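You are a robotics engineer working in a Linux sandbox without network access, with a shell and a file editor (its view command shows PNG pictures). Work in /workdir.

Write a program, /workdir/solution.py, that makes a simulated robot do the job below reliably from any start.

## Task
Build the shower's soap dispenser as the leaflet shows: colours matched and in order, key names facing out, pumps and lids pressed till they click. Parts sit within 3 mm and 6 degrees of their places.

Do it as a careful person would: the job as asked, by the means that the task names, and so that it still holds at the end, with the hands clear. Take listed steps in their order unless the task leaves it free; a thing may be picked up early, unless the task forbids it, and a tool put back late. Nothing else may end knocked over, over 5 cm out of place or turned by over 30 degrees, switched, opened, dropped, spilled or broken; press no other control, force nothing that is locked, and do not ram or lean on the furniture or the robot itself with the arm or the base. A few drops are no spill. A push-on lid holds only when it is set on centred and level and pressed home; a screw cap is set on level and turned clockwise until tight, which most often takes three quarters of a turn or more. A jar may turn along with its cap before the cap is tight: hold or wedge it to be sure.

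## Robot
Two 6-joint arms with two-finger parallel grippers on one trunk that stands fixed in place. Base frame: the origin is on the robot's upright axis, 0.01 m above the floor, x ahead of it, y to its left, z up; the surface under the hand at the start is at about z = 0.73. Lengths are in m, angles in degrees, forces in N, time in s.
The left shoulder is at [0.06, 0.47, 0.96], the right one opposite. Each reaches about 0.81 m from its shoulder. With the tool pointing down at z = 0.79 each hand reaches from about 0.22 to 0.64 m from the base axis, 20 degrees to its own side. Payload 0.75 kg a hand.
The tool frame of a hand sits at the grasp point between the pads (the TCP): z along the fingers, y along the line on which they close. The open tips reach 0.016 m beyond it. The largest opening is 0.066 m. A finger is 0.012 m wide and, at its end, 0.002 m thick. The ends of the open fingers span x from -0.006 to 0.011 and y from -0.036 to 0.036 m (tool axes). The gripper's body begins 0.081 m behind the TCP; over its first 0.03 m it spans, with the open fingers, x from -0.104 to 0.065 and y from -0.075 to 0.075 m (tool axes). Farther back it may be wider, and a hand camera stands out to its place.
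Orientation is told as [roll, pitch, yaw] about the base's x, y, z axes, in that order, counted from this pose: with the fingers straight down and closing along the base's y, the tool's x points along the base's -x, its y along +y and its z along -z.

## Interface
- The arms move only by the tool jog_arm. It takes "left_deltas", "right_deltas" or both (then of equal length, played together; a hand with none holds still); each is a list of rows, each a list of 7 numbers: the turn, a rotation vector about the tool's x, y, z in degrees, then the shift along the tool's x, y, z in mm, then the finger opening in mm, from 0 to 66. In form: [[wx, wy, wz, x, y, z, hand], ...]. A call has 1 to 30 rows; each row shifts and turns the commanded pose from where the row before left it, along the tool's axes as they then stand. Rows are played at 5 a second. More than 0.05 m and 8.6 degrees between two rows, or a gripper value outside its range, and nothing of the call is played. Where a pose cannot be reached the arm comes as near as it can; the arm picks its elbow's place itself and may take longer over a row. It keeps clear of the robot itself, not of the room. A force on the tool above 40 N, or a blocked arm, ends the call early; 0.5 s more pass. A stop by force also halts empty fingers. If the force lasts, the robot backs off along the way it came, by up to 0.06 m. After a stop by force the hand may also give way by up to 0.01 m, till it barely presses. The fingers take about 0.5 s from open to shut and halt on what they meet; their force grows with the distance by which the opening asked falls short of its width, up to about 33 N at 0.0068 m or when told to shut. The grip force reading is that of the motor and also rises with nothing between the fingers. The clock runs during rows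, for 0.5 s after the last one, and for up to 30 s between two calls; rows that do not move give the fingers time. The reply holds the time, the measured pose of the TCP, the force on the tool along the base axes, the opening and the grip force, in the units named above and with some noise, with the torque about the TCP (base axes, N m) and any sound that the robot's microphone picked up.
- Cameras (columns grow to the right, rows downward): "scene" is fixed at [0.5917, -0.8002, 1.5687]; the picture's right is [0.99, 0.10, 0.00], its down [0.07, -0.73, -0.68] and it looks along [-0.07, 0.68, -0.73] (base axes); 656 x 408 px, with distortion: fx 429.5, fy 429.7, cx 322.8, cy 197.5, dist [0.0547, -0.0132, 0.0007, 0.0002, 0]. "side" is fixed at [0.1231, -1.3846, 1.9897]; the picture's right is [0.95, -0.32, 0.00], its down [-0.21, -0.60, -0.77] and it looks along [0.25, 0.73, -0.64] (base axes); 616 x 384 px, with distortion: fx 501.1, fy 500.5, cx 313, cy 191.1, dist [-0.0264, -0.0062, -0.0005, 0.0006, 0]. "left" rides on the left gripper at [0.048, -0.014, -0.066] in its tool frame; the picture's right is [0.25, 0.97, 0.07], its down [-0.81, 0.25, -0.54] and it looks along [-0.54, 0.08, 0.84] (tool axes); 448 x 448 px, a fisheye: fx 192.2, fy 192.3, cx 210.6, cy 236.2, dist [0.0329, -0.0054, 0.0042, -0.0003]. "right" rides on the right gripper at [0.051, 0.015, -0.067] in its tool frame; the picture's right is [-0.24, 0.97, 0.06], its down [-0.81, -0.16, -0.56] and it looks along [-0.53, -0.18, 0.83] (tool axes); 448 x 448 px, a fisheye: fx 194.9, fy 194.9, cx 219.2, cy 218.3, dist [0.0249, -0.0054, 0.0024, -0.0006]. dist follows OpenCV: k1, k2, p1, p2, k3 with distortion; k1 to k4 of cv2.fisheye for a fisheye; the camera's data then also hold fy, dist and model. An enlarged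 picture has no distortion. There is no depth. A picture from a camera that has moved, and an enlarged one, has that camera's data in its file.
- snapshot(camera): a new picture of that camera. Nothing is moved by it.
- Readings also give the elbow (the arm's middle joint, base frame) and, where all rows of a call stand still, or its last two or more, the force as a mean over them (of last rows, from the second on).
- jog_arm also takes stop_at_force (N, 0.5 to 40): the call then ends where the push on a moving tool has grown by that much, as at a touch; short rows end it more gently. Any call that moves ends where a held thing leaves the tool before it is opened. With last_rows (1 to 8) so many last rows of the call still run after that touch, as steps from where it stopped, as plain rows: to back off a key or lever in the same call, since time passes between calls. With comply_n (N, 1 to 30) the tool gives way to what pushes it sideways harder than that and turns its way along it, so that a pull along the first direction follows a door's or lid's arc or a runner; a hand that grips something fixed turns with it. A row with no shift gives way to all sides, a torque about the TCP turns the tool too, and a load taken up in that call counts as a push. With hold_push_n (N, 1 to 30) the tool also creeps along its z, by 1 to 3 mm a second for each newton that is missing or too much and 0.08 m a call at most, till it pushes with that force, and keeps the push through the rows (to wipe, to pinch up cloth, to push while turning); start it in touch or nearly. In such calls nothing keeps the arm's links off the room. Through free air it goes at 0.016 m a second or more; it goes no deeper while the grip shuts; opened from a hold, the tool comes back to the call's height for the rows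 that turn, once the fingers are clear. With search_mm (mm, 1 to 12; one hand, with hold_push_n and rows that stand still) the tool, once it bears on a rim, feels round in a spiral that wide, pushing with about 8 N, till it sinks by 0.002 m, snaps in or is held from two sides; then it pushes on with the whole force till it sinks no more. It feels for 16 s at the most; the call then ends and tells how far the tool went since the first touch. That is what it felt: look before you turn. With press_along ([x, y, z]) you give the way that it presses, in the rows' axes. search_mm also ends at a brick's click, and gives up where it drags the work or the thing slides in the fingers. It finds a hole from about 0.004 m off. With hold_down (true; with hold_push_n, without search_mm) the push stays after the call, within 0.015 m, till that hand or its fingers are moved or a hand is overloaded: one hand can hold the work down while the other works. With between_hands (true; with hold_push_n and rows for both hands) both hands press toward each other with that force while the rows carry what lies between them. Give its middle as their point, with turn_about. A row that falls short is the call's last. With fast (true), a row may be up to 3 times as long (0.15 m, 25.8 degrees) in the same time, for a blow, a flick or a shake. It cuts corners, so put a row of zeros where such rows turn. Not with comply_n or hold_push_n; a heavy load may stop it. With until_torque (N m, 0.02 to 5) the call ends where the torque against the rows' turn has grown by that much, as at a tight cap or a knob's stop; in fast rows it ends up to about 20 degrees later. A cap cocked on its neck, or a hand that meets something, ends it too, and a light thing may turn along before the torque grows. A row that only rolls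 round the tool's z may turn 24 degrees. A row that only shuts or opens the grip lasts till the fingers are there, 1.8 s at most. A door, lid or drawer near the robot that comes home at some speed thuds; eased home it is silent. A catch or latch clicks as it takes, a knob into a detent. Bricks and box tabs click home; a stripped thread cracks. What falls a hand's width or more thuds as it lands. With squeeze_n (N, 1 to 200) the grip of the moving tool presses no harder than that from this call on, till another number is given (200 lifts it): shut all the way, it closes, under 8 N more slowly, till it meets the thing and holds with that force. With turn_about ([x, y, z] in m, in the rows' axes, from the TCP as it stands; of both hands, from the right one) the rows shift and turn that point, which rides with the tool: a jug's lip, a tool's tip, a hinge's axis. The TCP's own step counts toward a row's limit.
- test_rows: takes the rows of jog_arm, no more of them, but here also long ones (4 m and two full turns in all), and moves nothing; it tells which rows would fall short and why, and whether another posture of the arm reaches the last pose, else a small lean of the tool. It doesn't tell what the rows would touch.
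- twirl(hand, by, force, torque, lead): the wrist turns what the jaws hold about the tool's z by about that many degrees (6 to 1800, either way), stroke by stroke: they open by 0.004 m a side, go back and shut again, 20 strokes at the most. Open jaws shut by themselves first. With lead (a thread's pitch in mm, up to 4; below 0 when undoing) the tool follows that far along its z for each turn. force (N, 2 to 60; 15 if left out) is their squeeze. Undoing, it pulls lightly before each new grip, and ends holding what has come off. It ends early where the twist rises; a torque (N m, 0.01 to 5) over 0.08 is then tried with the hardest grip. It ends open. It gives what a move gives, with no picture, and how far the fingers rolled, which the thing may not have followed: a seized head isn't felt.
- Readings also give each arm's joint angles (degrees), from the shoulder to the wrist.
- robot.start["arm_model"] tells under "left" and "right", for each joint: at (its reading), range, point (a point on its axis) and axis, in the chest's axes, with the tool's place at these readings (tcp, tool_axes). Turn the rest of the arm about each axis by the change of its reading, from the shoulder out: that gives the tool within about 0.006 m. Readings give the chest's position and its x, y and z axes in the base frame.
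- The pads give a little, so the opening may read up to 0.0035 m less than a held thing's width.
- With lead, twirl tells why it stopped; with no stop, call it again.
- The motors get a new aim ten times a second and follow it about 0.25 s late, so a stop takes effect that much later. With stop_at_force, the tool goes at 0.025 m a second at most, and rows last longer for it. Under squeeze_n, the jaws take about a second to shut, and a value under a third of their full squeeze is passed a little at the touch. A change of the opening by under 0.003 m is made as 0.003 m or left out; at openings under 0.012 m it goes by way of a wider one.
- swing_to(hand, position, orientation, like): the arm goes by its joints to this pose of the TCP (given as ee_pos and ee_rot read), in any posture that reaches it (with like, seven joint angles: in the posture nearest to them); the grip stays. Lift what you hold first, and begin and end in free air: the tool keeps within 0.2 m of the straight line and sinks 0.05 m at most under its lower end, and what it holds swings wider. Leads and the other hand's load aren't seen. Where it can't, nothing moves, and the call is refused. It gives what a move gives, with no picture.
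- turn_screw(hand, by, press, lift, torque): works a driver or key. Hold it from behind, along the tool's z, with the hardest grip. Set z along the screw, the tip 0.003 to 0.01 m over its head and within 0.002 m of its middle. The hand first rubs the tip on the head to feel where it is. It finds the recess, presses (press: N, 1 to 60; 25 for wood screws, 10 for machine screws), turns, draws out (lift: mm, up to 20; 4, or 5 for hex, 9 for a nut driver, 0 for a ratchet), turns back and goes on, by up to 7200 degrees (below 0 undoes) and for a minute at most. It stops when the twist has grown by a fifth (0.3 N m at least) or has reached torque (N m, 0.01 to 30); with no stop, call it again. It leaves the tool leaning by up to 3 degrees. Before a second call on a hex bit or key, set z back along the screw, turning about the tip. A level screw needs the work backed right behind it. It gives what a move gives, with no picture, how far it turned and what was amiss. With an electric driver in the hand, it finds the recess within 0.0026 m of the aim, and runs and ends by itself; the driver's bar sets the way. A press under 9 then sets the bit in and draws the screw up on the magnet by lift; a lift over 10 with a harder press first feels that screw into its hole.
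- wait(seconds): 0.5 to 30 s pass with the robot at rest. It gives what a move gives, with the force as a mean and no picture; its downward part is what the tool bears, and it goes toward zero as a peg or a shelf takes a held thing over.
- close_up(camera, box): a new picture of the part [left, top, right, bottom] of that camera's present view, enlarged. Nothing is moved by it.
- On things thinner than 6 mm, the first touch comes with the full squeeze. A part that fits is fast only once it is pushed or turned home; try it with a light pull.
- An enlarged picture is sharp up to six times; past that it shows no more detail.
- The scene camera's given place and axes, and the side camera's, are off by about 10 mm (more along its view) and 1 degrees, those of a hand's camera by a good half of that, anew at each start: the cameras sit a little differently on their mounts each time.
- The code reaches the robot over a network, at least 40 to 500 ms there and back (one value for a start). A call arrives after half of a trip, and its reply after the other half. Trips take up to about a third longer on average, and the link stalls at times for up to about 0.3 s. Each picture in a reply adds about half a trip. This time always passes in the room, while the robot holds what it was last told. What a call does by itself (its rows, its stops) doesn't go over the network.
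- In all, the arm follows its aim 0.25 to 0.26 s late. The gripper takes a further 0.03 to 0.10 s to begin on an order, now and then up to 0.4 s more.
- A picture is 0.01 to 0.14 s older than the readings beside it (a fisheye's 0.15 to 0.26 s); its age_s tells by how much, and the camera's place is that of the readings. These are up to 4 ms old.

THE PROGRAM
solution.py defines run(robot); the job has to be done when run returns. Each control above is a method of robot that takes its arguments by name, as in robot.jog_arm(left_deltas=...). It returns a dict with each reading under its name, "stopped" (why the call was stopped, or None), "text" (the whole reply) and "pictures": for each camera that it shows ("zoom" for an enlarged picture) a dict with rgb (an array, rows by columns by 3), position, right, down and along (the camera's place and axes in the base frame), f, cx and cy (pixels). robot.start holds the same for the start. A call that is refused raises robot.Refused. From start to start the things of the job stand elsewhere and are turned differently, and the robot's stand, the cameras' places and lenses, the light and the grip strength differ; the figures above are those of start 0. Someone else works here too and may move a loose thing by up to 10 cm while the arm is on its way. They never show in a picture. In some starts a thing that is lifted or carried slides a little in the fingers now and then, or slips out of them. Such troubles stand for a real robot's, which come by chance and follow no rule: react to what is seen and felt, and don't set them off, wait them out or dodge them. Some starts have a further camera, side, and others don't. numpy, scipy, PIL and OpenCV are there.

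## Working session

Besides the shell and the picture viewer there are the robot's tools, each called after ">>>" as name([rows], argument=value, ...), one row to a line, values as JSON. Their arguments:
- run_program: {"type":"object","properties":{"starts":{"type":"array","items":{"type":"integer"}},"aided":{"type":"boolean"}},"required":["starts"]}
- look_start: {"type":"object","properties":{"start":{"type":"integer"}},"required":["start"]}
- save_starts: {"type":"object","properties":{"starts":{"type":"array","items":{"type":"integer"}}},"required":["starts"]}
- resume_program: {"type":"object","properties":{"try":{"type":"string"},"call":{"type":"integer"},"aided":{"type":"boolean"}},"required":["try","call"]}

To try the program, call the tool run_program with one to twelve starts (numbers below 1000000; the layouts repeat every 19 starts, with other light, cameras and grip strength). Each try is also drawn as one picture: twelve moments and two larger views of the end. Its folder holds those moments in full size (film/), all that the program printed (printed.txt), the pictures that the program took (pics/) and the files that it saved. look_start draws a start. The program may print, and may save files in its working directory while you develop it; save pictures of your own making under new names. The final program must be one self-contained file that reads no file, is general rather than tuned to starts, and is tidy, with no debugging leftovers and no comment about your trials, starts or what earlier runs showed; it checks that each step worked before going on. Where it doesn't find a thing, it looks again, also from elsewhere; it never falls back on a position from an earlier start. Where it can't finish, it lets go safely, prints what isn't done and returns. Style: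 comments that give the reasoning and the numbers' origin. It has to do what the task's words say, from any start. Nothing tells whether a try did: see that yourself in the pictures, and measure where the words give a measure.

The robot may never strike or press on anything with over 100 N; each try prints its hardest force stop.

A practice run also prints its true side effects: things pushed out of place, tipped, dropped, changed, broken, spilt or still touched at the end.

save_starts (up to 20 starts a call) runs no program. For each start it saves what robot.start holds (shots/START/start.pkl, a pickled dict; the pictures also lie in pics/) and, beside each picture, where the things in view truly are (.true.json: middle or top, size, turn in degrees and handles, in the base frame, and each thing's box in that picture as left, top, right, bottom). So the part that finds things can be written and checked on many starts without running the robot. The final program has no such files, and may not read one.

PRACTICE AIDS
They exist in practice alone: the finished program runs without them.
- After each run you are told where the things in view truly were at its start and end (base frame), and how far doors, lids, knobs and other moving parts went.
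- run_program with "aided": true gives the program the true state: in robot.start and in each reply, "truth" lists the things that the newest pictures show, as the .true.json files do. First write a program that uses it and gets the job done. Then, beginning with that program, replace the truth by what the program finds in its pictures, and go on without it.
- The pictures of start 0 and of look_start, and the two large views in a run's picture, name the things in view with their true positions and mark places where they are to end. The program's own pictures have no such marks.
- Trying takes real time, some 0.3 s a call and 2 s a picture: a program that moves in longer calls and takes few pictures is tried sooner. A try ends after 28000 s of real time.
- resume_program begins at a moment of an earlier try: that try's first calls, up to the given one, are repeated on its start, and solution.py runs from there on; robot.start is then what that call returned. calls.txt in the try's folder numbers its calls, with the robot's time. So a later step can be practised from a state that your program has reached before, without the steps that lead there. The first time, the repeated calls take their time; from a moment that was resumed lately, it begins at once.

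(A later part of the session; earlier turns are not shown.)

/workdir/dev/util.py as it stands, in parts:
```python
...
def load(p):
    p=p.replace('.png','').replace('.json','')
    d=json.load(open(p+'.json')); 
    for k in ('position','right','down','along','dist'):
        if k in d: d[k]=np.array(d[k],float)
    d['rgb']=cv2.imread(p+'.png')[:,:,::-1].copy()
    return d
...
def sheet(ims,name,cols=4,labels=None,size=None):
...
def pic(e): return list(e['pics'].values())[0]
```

```bash
cd /workdir && cat dev/util.py dev/lib0.py dev/models0.py dev/t3.py
```

```text
import json, numpy as np, cv2, glob
def load(p):
    p=p.replace('.png','').replace('.json','')
    d=json.load(open(p+'.json')); 
    for k in ('position','right','down','along','dist'):
        if k in d: d[k]=np.array(d[k],float)
    d['rgb']=cv2.imread(p+'.png')[:,:,::-1].copy()
    return d
def mosaic(ps,f=2600):
    xs=[];ys=[]
    for p in ps:
        h,w=p['rgb'].shape[:2]
        xs+=[(0-p['cx'])/p['f'],(w-p['cx'])/p['f']]; ys+=[(0-p['cy'])/p['f'],(h-p['cy'])/p['f']]
    cx=-min(xs)*f; cy=-min(ys)*f; W=int((max(xs)-min(xs))*f); H=int((max(ys)-min(ys))*f)
    out=np.zeros((H,W,3),np.uint8)
    for p in ps:
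        s=f/p['f']; M=np.array([[s,0,cx-s*p['cx']],[0,s,cy-s*p['cy']]])
        cv2.warpAffine(p['rgb'],M,(W,H),dst=out,borderMode=cv2.BORDER_TRANSPARENT,flags=cv2.INTER_CUBIC)
    d=dict(ps[0]); d.update(rgb=out,f=f,cx=cx,cy=cy); return d
def save(n,rgb): cv2.imwrite(n,rgb[:,:,::-1] if rgb.ndim==3 else rgb)
import pickle
def sheet(ims,name,cols=4,labels=None,size=None):
    out=[]
    H=max(i.shape[0] for i in ims) if size is None else size[1]; W=max(i.shape[1] for i in ims) if size is None else size[0]
    for k,i in enumerate(ims):
        if i.ndim==2: i=np.dstack([i]*3)
        s=min(H/i.shape[0],W/i.shape[1])
        if size is not None and abs(s-1)>1e-3: i=cv2.resize(i,(int(i.shape[1]*s),int(i.shape[0]*s)),interpolation=cv2.INTER_AREA if s<1 else cv2.INTER_CUBIC)
        o=np.zeros((H,W,3),np.uint8); o[:i.shape[0],:i.shape[1]]=i
        if labels: cv2.putText(o,str(labels[k]),(4,14),0,.5,(255,255,0),1)
        out.append(o)
    while len(out)%cols: out.append(out[0]*0)
    save(name,np.vstack([np.hstack(out[i:i+cols]) for i in range(0,len(out),cols)]))
def pic(e): return list(e['pics'].values())[0]
import numpy as np, pickle, time
from scipy.spatial.transform import Rotation as Rot
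R0=np.diag([-1.,1,-1])
def R_of(rpy): return Rot.from_euler('xyz',rpy,degrees=True).as_matrix()@R0
def rpy_of(R): return Rot.from_matrix(R@R0).as_euler('xyz',degrees=True)
SH={'left':np.array([.06,.47,.96]),'right':np.array([.06,-.47,.96])}
def lean(az,tilt,roll=0):
    return Rot.from_euler('ZY',[az,-tilt],degrees=True).as_matrix()@R0@Rot.from_euler('z',roll,degrees=True).as_matrix()
def azim(h,p): return np.degrees(np.arctan2(p[1]-SH[h][1],p[0]-SH[h][0]))
class Bot:
    def __init__(s,robot):
        s.r=robot; s.last=robot.start
        s.cmd={h:(np.array(s.last[h+'_ee_pos']),R_of(s.last[h+'_ee_rot'])) for h in SH}
        s.grip={h:66 for h in SH}; s.log=[]
    def pose(s,h): return np.array(s.last[h+'_ee_pos']),R_of(s.last[h+'_ee_rot'])
    def rows(s,h,p,R,step=.03,astep=6):
        p0,Ra=s.cmd[h]; rv=Rot.from_matrix(Ra.T@R).as_rotvec(degrees=True)
        n=int(max(1,np.ceil(np.linalg.norm(p-p0)/step),np.ceil(np.linalg.norm(rv)/astep)))
        out=[];Rc=Ra
        for i in range(n):
            out.append([*(rv/n),*(Rc.T@(p-p0)/n*1000),s.grip[h]]); Rc=Rc@Rot.from_rotvec(rv/n,degrees=True).as_matrix()
        return [[float(v) for v in r] for r in out]
    def move(s,h,p,R=None,step=.03,astep=6,hold=0,quiet=False,**kw):
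        p=np.array(p,float); R=s.cmd[h][1] if R is None else R
        rows=s.rows(h,p,R,step,astep)+[[0,0,0,0,0,0,s.grip[h]]]*hold
        t=time.time()
        for i in range(0,len(rows),30):
            s.last=s.r.jog_arm(**{h+'_deltas':rows[i:i+30]},**kw)
        s.cmd[h]=(p,R)
        if not quiet: s.show(h,time.time()-t)
        return s.last
    def show(s,h,t=0):
        q,Q=s.pose(h); p,R=s.cmd[h]
        print(h,'t=%.1f real %.1f'%(s.last['clock'],t),'cmd',p.round(4),'err',((q-p)*1000).round(1),Rot.from_matrix(Q@R.T).as_rotvec(degrees=True).round(1),'F',s.last[h+'_wrist_force'],'q',s.last[h+'_joint angles'],'w',s.last[h+'_grip_width'],s.last['stopped'])
    def swing(s,h,p,R,**kw):
        t=time.time()
        s.last=s.r.swing_to(hand=h,position=[float(v) for v in p],orientation=[float(v) for v in rpy_of(R)],**kw)
        s.cmd[h]=(np.array(p,float),R); s.show(h,time.time()-t); return s.last
    def keep(s,r,tag):
        s.log.append(dict(tag=tag,pics=r['pictures'],read={k:v for k,v in s.last.items() if k!='pictures'},truth=r.get('truth'),cmd=dict(s.cmd)))
    def snap(s,c,tag=''):
        r=s.r.snapshot(camera=c); s.keep(r,(c,tag)); return r['pictures'][c]
    def zoom(s,c,box,tag=''):
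        r=s.r.close_up(camera=c,box=[int(v) for v in box]); s.keep(r,(c,tag)); return r['pictures']['zoom']
    def zoom_at(s,c,P,size,tag=''):
        p=s.r.start['pictures'][c]; d=np.array(P)-p['position']; z=d@p['along']
        x,y=d@p['right']/z,d@p['down']/z; r2=x*x+y*y; k=1+p['dist'][0]*r2+p['dist'][1]*r2*r2
        u,v=p['cx']+p['f']*x*k,p['cy']+p['f']*y*k; H,W=p['rgb'].shape[:2]
        hh=min(max(size/z*p['f']/2,H/12),H/2); hw=hh*W/H
        u=np.clip(u,hw,W-hw); v=np.clip(v,hh,H-hh)
        return s.zoom(c,[u-hw,v-hh,u+hw,v+hh],tag)
    def dump(s): pickle.dump(s.log,open('log.pkl','wb'))
def fish(p,P):
    d=np.atleast_2d(P)-p['position']; x,y,z=d@p['right'],d@p['down'],d@p['along']; r=np.hypot(x,y)+1e-9; t=np.arctan2(r,z)
    k=p['dist']; td=t*(1+k[0]*t**2+k[1]*t**4+k[2]*t**6+k[3]*t**8)
    return np.c_[p['cx']+p['f']*td*x/r,p['cy']+p['f']*td*y/r]
def hand_zoom(b,h,p,P,size,tag=''):
    u,v=fish(p,P)[0]; hw=max(size/2/np.linalg.norm(P-p['position'])*p['f']+12,30)
    if np.hypot(u-p['cx'],v-p['cy'])+hw*1.2>230: return
    return b.zoom(h,np.clip([u-hw,v-hw,u+hw,v+hw],0,448),tag)
exec(''.join(open('/workdir/src/'+f).read() for f in ('a_geom.py','b_shape.py','c_view.py')))
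from util import *
import os
D=dict(base=dict(deck=48.5,hx=130,front=-52,back=28,wall=33,wz=70,pitch=76,hr=12.8,sx=19.7,s0=-46.3,s1=-31.4,px=120,pr=7,sh=180,pin=4,tip=201,plx=137,pl0=-59.5,pl1=42,plz=6,fz=36),
 pump=dict(r0=12,r1=19,r2=13,rb=8,z1=16,z2=37,z3=49.5,b0=21,b1=25,c=1.5),
 valve=dict(r0=7.3,r1=11.7,r2=6.5,r3=4.5,z1=9,z2=11.5,z3=22,z4=25.2),
 key=dict(hx=23.7,hy=8.7,z1=10,z2=38,tx=19,ty=6.7,f=2.5),
 tank=dict(r=24.8,ri=22,h=90.5,a=33,b=50,c=68,foot=12),
 strainer=dict(r0=17,r1=19.5,r=24.3,ri=20,z1=22,z2=24.5,k=5.5,z3=35,k2=4.5,z4=36.5),
 lid=dict(r=27.7,h=29,c=1.2),
 bar=dict(x=120,r=13,ri=5,h=13,hy=9.5,hx=108))
if os.path.exists('/workdir/dev/dims.json'): D=json.load(open('/workdir/dev/dims.json'))
class FShape(Shape):
    counts={}
    def __init__(s,name,sp=3): super().__init__(sp); s.name=name; s.k=0
    def steps(s,length):
        s.k+=1; key=(s.name,s.k)
        if key not in s.counts: s.counts[key]=length
        return super().steps(s.counts[key])
def build(n,d,sc):
    from types import SimpleNamespace
    p=SimpleNamespace(**{k:v*sc for k,v in d.items()}); s=FShape(n,5 if n in('base','bar') else 4 if n in('tank','lid') else 2.5)
    if n=='base':
        z=p.deck
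        s.box((-p.plx,p.pl0,0),(p.plx,p.pl1,p.plz),1).box((-p.hx,p.front,p.fz),(p.hx,p.back,z)).box((-p.hx,p.back,p.plz),(p.hx,p.wall,p.wz),1).box((-p.hx,-40,p.plz),(p.hx,p.back,p.fz+2))
        s.line((-p.hx,p.back,z),(-p.hx,p.front,z),(p.hx,p.front,z),(p.hx,p.back,z)).line((-p.hx,p.front,p.fz),(p.hx,p.front,p.fz))
        for x in(-p.pitch,0,p.pitch):
            s.rings((p.hr,z),x=x).line((x-p.sx,p.s0,z),(x+p.sx,p.s0,z),(x+p.sx,p.s1,z),(x-p.sx,p.s1,z),(x-p.sx,p.s0,z))
        for x in(-p.px,p.px):
            s.cone((p.pr,z),(p.pr,p.sh),x=x).cone((p.pin,p.sh),(p.pin,p.tip-4),x=x).cone((p.pin,p.tip-4),(2,p.tip),x=x).rings((p.pr,p.sh),(2,p.tip),x=x)
    if n=='pump':
        s.cone((p.r0-p.c,0),(p.r0,p.c)).cone((p.r0,p.c),(p.r0,p.z1)).cone((p.r1,p.z1),(p.r1,p.z2)).cone((p.r2,p.z2),(p.r2,p.z3)).rings((p.r0-p.c,0),(p.r1,p.z1),(p.r1,p.z2),(p.r2,p.z3),(p.rb,p.z3),(p.r1,p.b0),(p.r1,p.b1))
    if n=='valve':
        s.cone((p.r0,0),(p.r0,p.z1)).cone((p.r1,p.z1),(p.r1,p.z2)).cone((p.r2,p.z2),(p.r2,p.z3)).cone((p.r2,p.z3),(p.r3,p.z4)).rings((p.r0,0),(p.r1,p.z1),(p.r1,p.z2),(p.r3,p.z4))
    if n=='key': s.box((-p.hx,-p.hy,p.z1),(p.hx,p.hy,p.z2),p.f).box((-p.tx,-p.ty,0),(p.tx,p.ty,p.z1+1),0)
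    if n=='tank': s.cone((p.r,0),(p.r,p.h)).rings((p.r,0),(p.r,p.h),(p.ri,p.h),(p.r,p.foot))
    if n=='strainer': s.cone((p.r0,0),(p.r1,p.z1)).cone((p.r,p.z1),(p.r,p.z2)).cone((p.k,p.z2),(p.k,p.z3)).cone((p.k,p.z3),(p.k2,p.z4)).rings((p.r0,0),(p.r,p.z1),(p.r,p.z2),(p.ri,p.z2),(p.k2,p.z4))
    if n=='lid': s.cone((p.r,0),(p.r,p.h-p.c)).cone((p.r,p.h-p.c),(p.r-p.c,p.h)).rings((p.r,0),(p.r-p.c*.3,p.h-p.c*.3))
    if n=='bar':
        s.box((-p.hx,-p.hy,0),(p.hx,p.hy,p.h),.7)
        for x in(-p.x,p.x): s.cone((p.r,0),(p.r,p.h),x=x).rings((p.r,0),(p.r,p.h),(p.ri,p.h),x=x)
    return s
def truth_pose(t):
    k=t['name'].split()[-1]; c=np.array(t['centre'],float)
    if k=='pump':
        R=turn(EZ*(t['yaw']-90)*DEG)@turn(EX*np.pi/2); return k,frame(R,c-R[:,2]*t['size'][2]/2)
    c[2]=t['foot_top_z'][0]; return k,frame(turn(EZ*t['yaw']*DEG),c)
def draw(view,ss,up=1):
    im=cv2.resize(view.rgb,None,fx=up,fy=up,interpolation=cv2.INTER_CUBIC)
    for s in ss:
        if s.view is not view: continue
        s.search(4); e,w=s.misfit(0)
        for p,k in zip(s.pixels,w): cv2.circle(im,tuple(int(v) for v in np.round(((p+.5)*up-.5)*16)),14,(0,255,0) if k>.2 else (255,0,0),-1,cv2.LINE_AA,4)
    return im
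from models0 import *
import sys
from scipy.optimize import least_squares
np.set_printoptions(suppress=True,linewidth=200,precision=2)
J=[0,1,3,4,5,6]
def fk(m,q,frames=False):
    T=np.eye(4); fr=[]
    for j,a in zip(J,q):
        p=np.array(m['point'][j])+[0,0,.96]; ax=unit(np.array(m['axis'][j])); R=turn(ax*(a-m['at'][j]*DEG)); fr.append((carry(T,p),T[:3,:3]@ax)); T=T@frame(R,p-R@p)
    T=T@frame(turn(turn_vector(np.array(m['tool_axes']).T)),np.array(m['tcp'])+[0,0,.96])
    return (T,fr) if frames else T
def grav(m,q):
    T,fr=fk(m,q,True)
    com=[(fr[1][0]*.3+fr[2][0]*.7,.79,1),((fr[2][0]+fr[3][0])/2,.32,2),((fr[3][0]+fr[4][0])/2,.41,3),(fr[4][0]*.55+fr[5][0]*.45,.115,4),(carry(T,[-.034,0,-.105]),.42,5)]
    return np.array([sum(np.cross(c-fr[j][0],[0,0,-9.81*ms])@fr[j][1] for c,ms,k in com if k>=j) for j in range(6)])
def ex(x): return frame(turn(x[:3]*DEG),x[3:6]*MM)
for st in map(int,sys.argv[1:]):
  d=pickle.load(open(f'dev/cal{st}.pkl','rb'))
  for h in ('right','left'):
    m=d['model'][h]; o=[e for e in d['out'] if e['h']==h and e['qual']>.42]
    for e in o:
        q0=np.array(e['q'])[J]*DEG
        e['qq']=least_squares(lambda q:difference(fk(m,q),e['tool']),q0).x; e['g']=grav(m,e['qq']); e['qc']=least_squares(lambda q:difference(fk(m,q),frame(e['cmd'][1],e['cmd'][0])),q0).x
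        e['W']=np.linalg.cholesky(np.linalg.inv(e['C']+np.diag([.05*DEG]*3+[.2*MM]*3)**2)).T
    print(st,h,len(o),'ik-read',np.std([e['qq']/DEG-np.array(e['q'])[J] for e in o],0))
    for name,use in (('off+mount',[0,1]),('+base',[0,1,2]),('+sag',[0,1,3]),('+lash',[0,1,4]),('+gain',[0,1,5]),('+dir',[0,1,6]),('sag+lash',[0,1,3,4]),('all',[0,1,2,3,4,5,6])):
        def res(x,raw=False):
            X=np.zeros((7,6)); X[use]=x.reshape(-1,6); r=[]
            for e in o:
                T=ex(X[2])@fk(m,e['qq']+DEG*(X[0]+X[3]*e['g']+X[4]*np.tanh(e['g']/.05)+X[5]*(e['qq']-o[0]['qq'])+X[6]*(e['qc']-e['qq'])/DEG))@ex(X[1])
                if raw: t=e['cam']@inverse(e['mount']); r.append(np.r_[turn_vector(t@inverse(T))/DEG,(t-T)[:3,3]/MM])
                else: r.append(e['W']@difference(e['cam'],T@e['mount']))
            return np.array(r) if raw else np.r_[np.ravel(r),x*.2]
        s=least_squares(res,np.zeros(6*len(use)),loss='soft_l1')
        print('  ',name,round(s.cost),'rms',np.sqrt((res(s.x,True)**2).mean(0)),*s.x.reshape(-1,6))
```

View /workdir/start0/pics/000_scene.png

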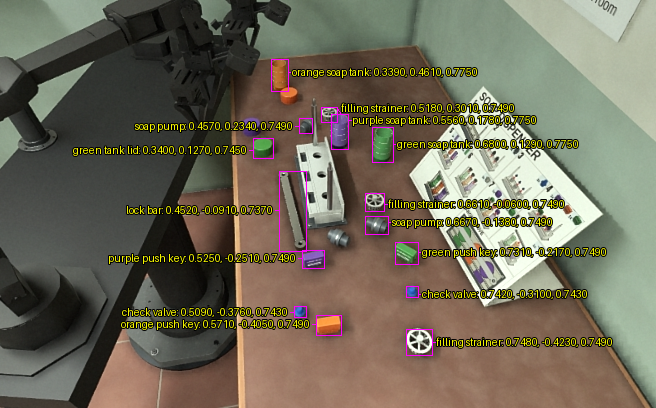

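```bash
cd /workdir && ls pics | head -80; cat > dev/v1.py <<'E'
from util import *
import sys
log=pickle.load(open(sys.argv[1],'rb'))
print([(i,e['tag']) for i,e in enumerate(log)])
E
python3 dev/v1.py runs/009_start0/log.pkl; python3 dev/v1.py runs/007_start0/log.pkl; cat shots/0/pics/*scene.true.json | head -c 1500; ls shots/0 shots/0/pics
```

```text
a.png
all0.png
all1.png
b.png
cal0.png
cal10.png
cal4.png
grip.png
grip2.png
leaf.png
table.png
[(0, 'start'), (1, ('right', 'full')), (2, ('right', 'full')), (3, ('right', 'valve')), (4, ('right', 'okey')), (5, ('right', 'pkey')), (6, ('right', 'full')), (7, ('right', 'valve')), (8, ('right', 'pkey')), (9, ('right', 'barend')), (10, ('right', 'bend')), (11, ('right', 'pump2')), (12, ('right', 'full')), (13, ('right', 'base')), (14, ('right', 'bend')), (15, ('right', 'bend2')), (16, ('right', 'barend')), (17, ('right', 'full')), (18, ('right', 'base')), (19, ('right', 'bend')), (20, ('right', 'bend2')), (21, ('right', 'post')), (22, ('right', 'full')), (23, ('right', 'base')), (24, ('right', 'bend')), (25, ('right', 'post')), (26, ('right', 'pump2')), (27, ('right', 'pump')), (28, ('right', 'full')), (29, ('right', 'pump2')), (30, ('right', 'pump')), (31, ('right', 'gkey')), (32, ('right', 'valve2')), (33, ('right', 'full')), (34, ('right', 'strainer')), (35, ('right', 'full')), (36, ('right', 'strainer')), (37, ('right', 'valve2')), (38, ('right', 'full')), (39, ('right', 'strainer')), (40, ('right', 'full')), (41, ('right', 'bend')), (42, ('left', 'full')), (43, ('left', 'tank')), (44, ('left', 'full')), (45, ('left', 'tank')), (46, ('left', 'full')), (47, ('left', 'lid')), (48, ('left', 'full')), (49, ('left', 'lid')), (50, ('left', 'base')), (51, ('left', 'bend2')), (52, ('left', 'full')), (53, ('left', 'base')), (54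, ('left', 'bend2')), (55, ('left', 'bend')), (56, ('left', 'full')), (57, ('left', 'base')), (58, ('left', 'bend2')), (59, ('left', 'ptank'))]
[(0, ('right', '')), (1, ('right', '')), (2, ('right', '')), (3, ('right', '')), (4, ('right', '')), (5, ('right', '')), (6, ('right', '')), (7, ('right', '')), (8, ('right', '')), (9, ('right', '')), (10, ('right', '')), (11, ('right', '')), (12, ('right', '')), (13, ('scene', 'grip')), (14, ('side', 'grip')), (15, ('right', 'grip')), (16, ('scene', 'grip')), (17, ('side', 'grip')), (18, ('right', 'grip')), (19, ('scene', 'grip')), (20, ('side', 'grip')), (21, ('right', 'grip')), (22, ('scene', 'grip')), (23, ('side', 'grip')), (24, ('right', 'grip')), (25, ('scene', 'grip')), (26, ('side', 'grip')), (27, ('right', 'grip')), (28, ('scene', 'grip')), (29, ('side', 'grip')), (30, ('right', 'grip')), (31, ('scene', 'grip')), (32, ('side', 'grip')), (33, ('right', 'grip')), (34, ('scene', 'grip')), (35, ('side', 'grip')), (36, ('right', 'grip')), (37, ('scene', 'grip')), (38, ('side', 'grip')), (39, ('right', 'grip')), (40, ('scene', 'grip')), (41, ('side', 'grip')), (42, ('right', 'grip')), (43, ('right', 'w')), (44, ('scene', 'w')), (45, ('right', 'w')), (46, ('scene', 'w')), (47, ('right', 'w')), (48, ('scene', 'w')), (49, ('right', 'w')), (50, ('scene', 'w'))]
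{"time_s": 0.0, "things": [{"name": "check valve", "centre": [0.509, -0.376, 0.743], "size": [0.023, 0.023, 0.025], "yaw": 137.0, "tilt": 0, "foot_top_z": [0.73, 0.755], "box": [294, 306, 306, 317]}, {"name": "green push key", "centre": [0.731, -0.217, 0.749], "size": [0.047, 0.019, 0.038], "yaw": -32.0, "tilt": 0, "foot_top_z": [0.73, 0.768], "box": [395, 242, 418, 264]}, {"name": "green soap tank", "centre": [0.68, 0.129, 0.775], "size": [0.049, 0.049, 0.09], "yaw": 11.0, "tilt": 0, "foot_top_z": [0.731, 0.82], "box": [372, 127, 393, 162]}, {"name": "filling strainer", "centre": [0.661, -0.06, 0.749], "size": [0.048, 0.048, 0.036], "yaw": -77.0, "tilt": 0, "foot_top_z": [0.73, 0.767], "box": [365, 193, 384, 211]}, {"name": "check valve", "centre": [0.478, 0.133, 0.743], "size": [0.023, 0.023, 0.025], "yaw": 5.0, "tilt": 0, "foot_top_z": [0.73, 0.755]}, {"name": "orange push key", "centre": [0.571, -0.405, 0.749], "size": [0.047, 0.019, 0.038], "yaw": -166.0, "tilt": 0, "foot_top_z": [0.73, 0.768], "box": [316, 315, 341, 335]}, {"name": "orange soap tank", "centre": [0.339, 0.461, 0.775], "size": [0.049, 0.049, 0.09], "yaw": -77.0, "tilt": 0, "foot_top_z": [0.731, 0.82], "box": [271, 59, 288, 91]}, {"name": "filling strainer", "centre": [0.518, 0.301, 0.749], "size": [0.048, 0.048, 0.036], "yaw": 22.0, "tilt": 0, "foot_top_z": [0.73, 0.767], "box": [321, 107, 337, 122]}, {"name": "check valve", "centre": [0.742, -0.31, 0.743], "size": [0.023, 0.023, 0.025], "yaw": 40.0, "tilshots/0:
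pics
start.pkl

shots/0/pics:
000_left.json
000_left.png
000_left.true.json
000_right.json
000_right.png
000_right.true.json
000_scene.json
000_scene.png
000_scene.true.json
000_side.json
000_side.png
000_side.true.json
```

View /workdir/pics/leaf.png

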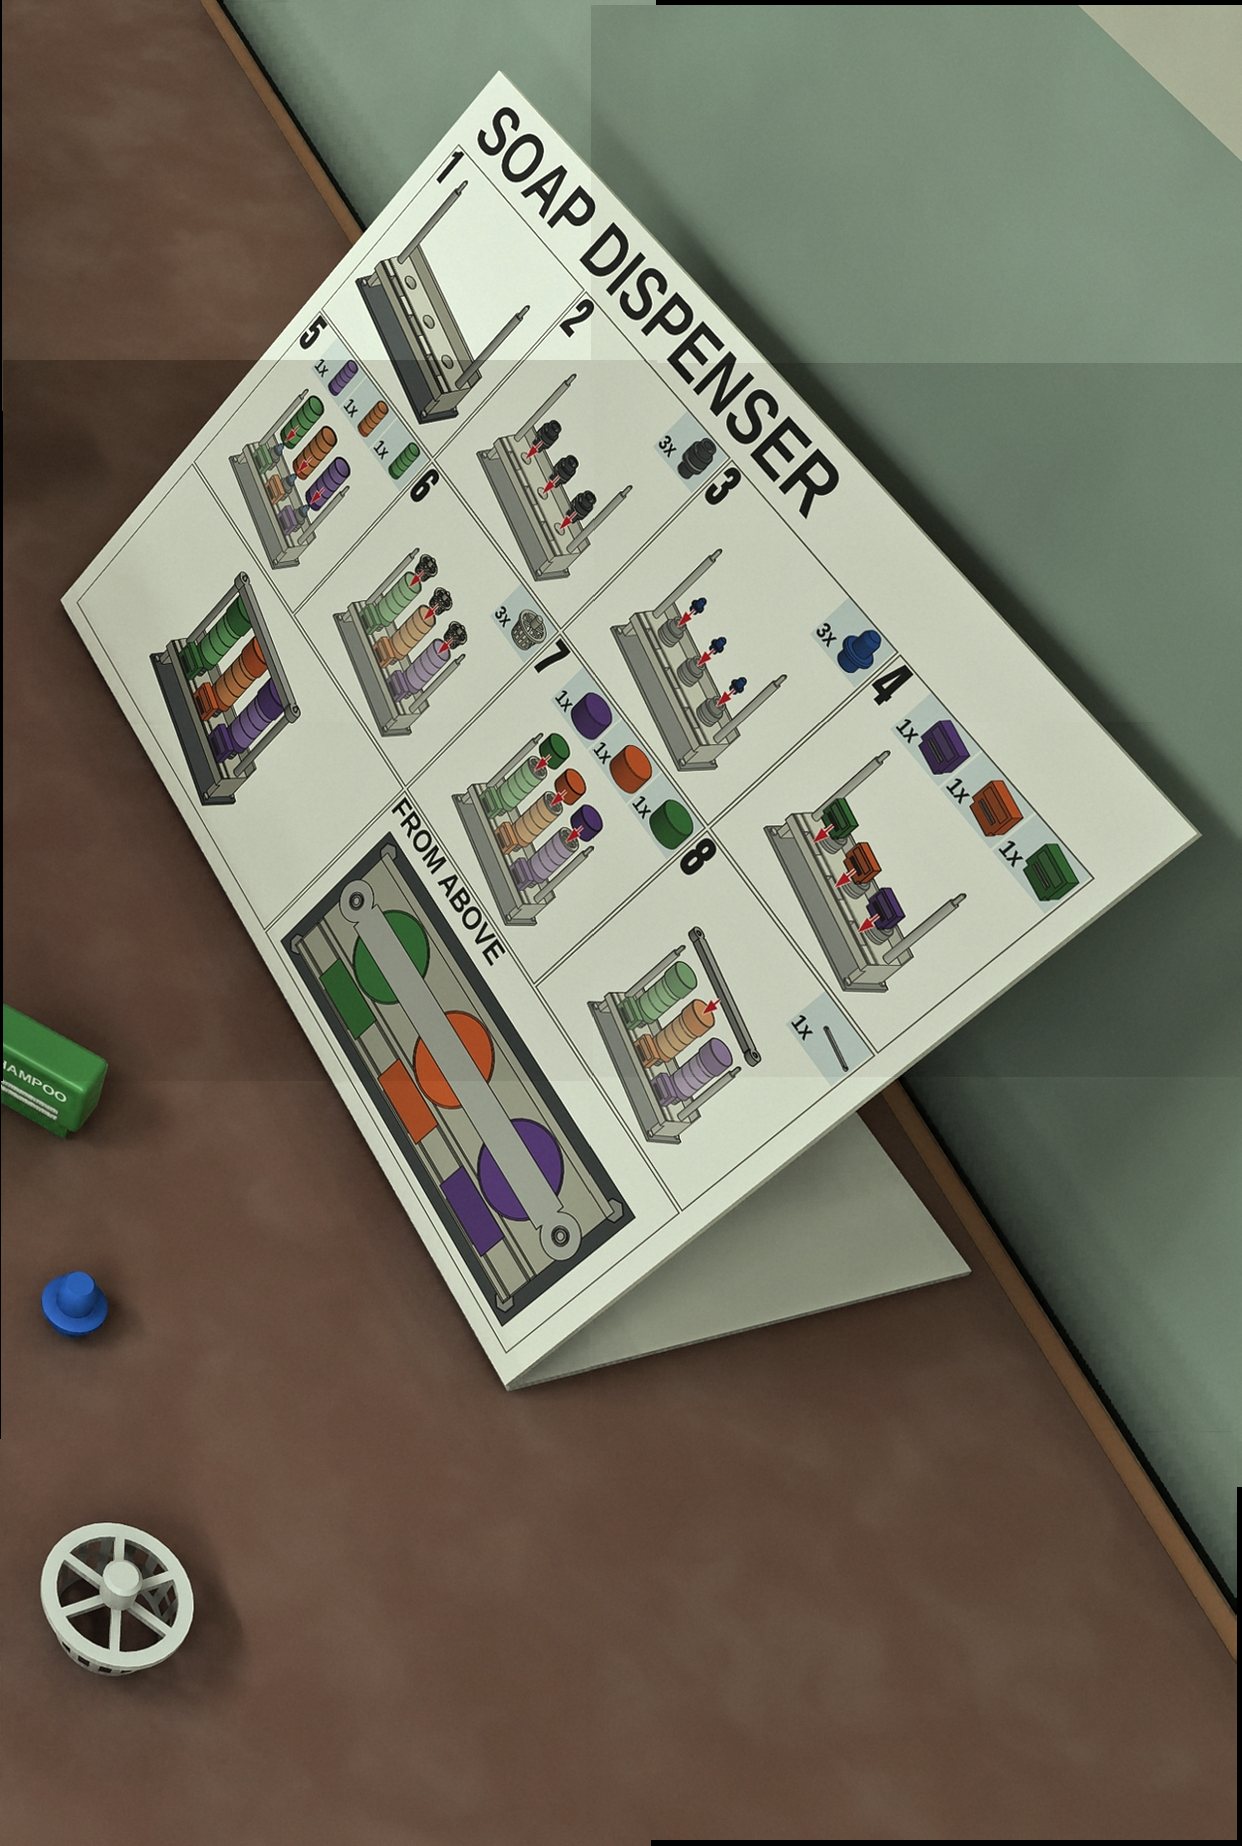

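```bash
cd /workdir && cat > dev/v2.py <<'E'
from util import *
import sys
log=pickle.load(open(sys.argv[1],'rb'))
idx=[int(v) for v in sys.argv[4:]]
sheet([pic(log[i])['rgb'] for i in idx],sys.argv[2],cols=int(sys.argv[3]),labels=[(i,log[i]['tag']) for i in idx])
E
python3 dev/v2.py runs/009_start0/log.pkl pics/a.png 4 3 5 9 11 18 22 29 36 43 45 47 53
```

```text
(no output)
```

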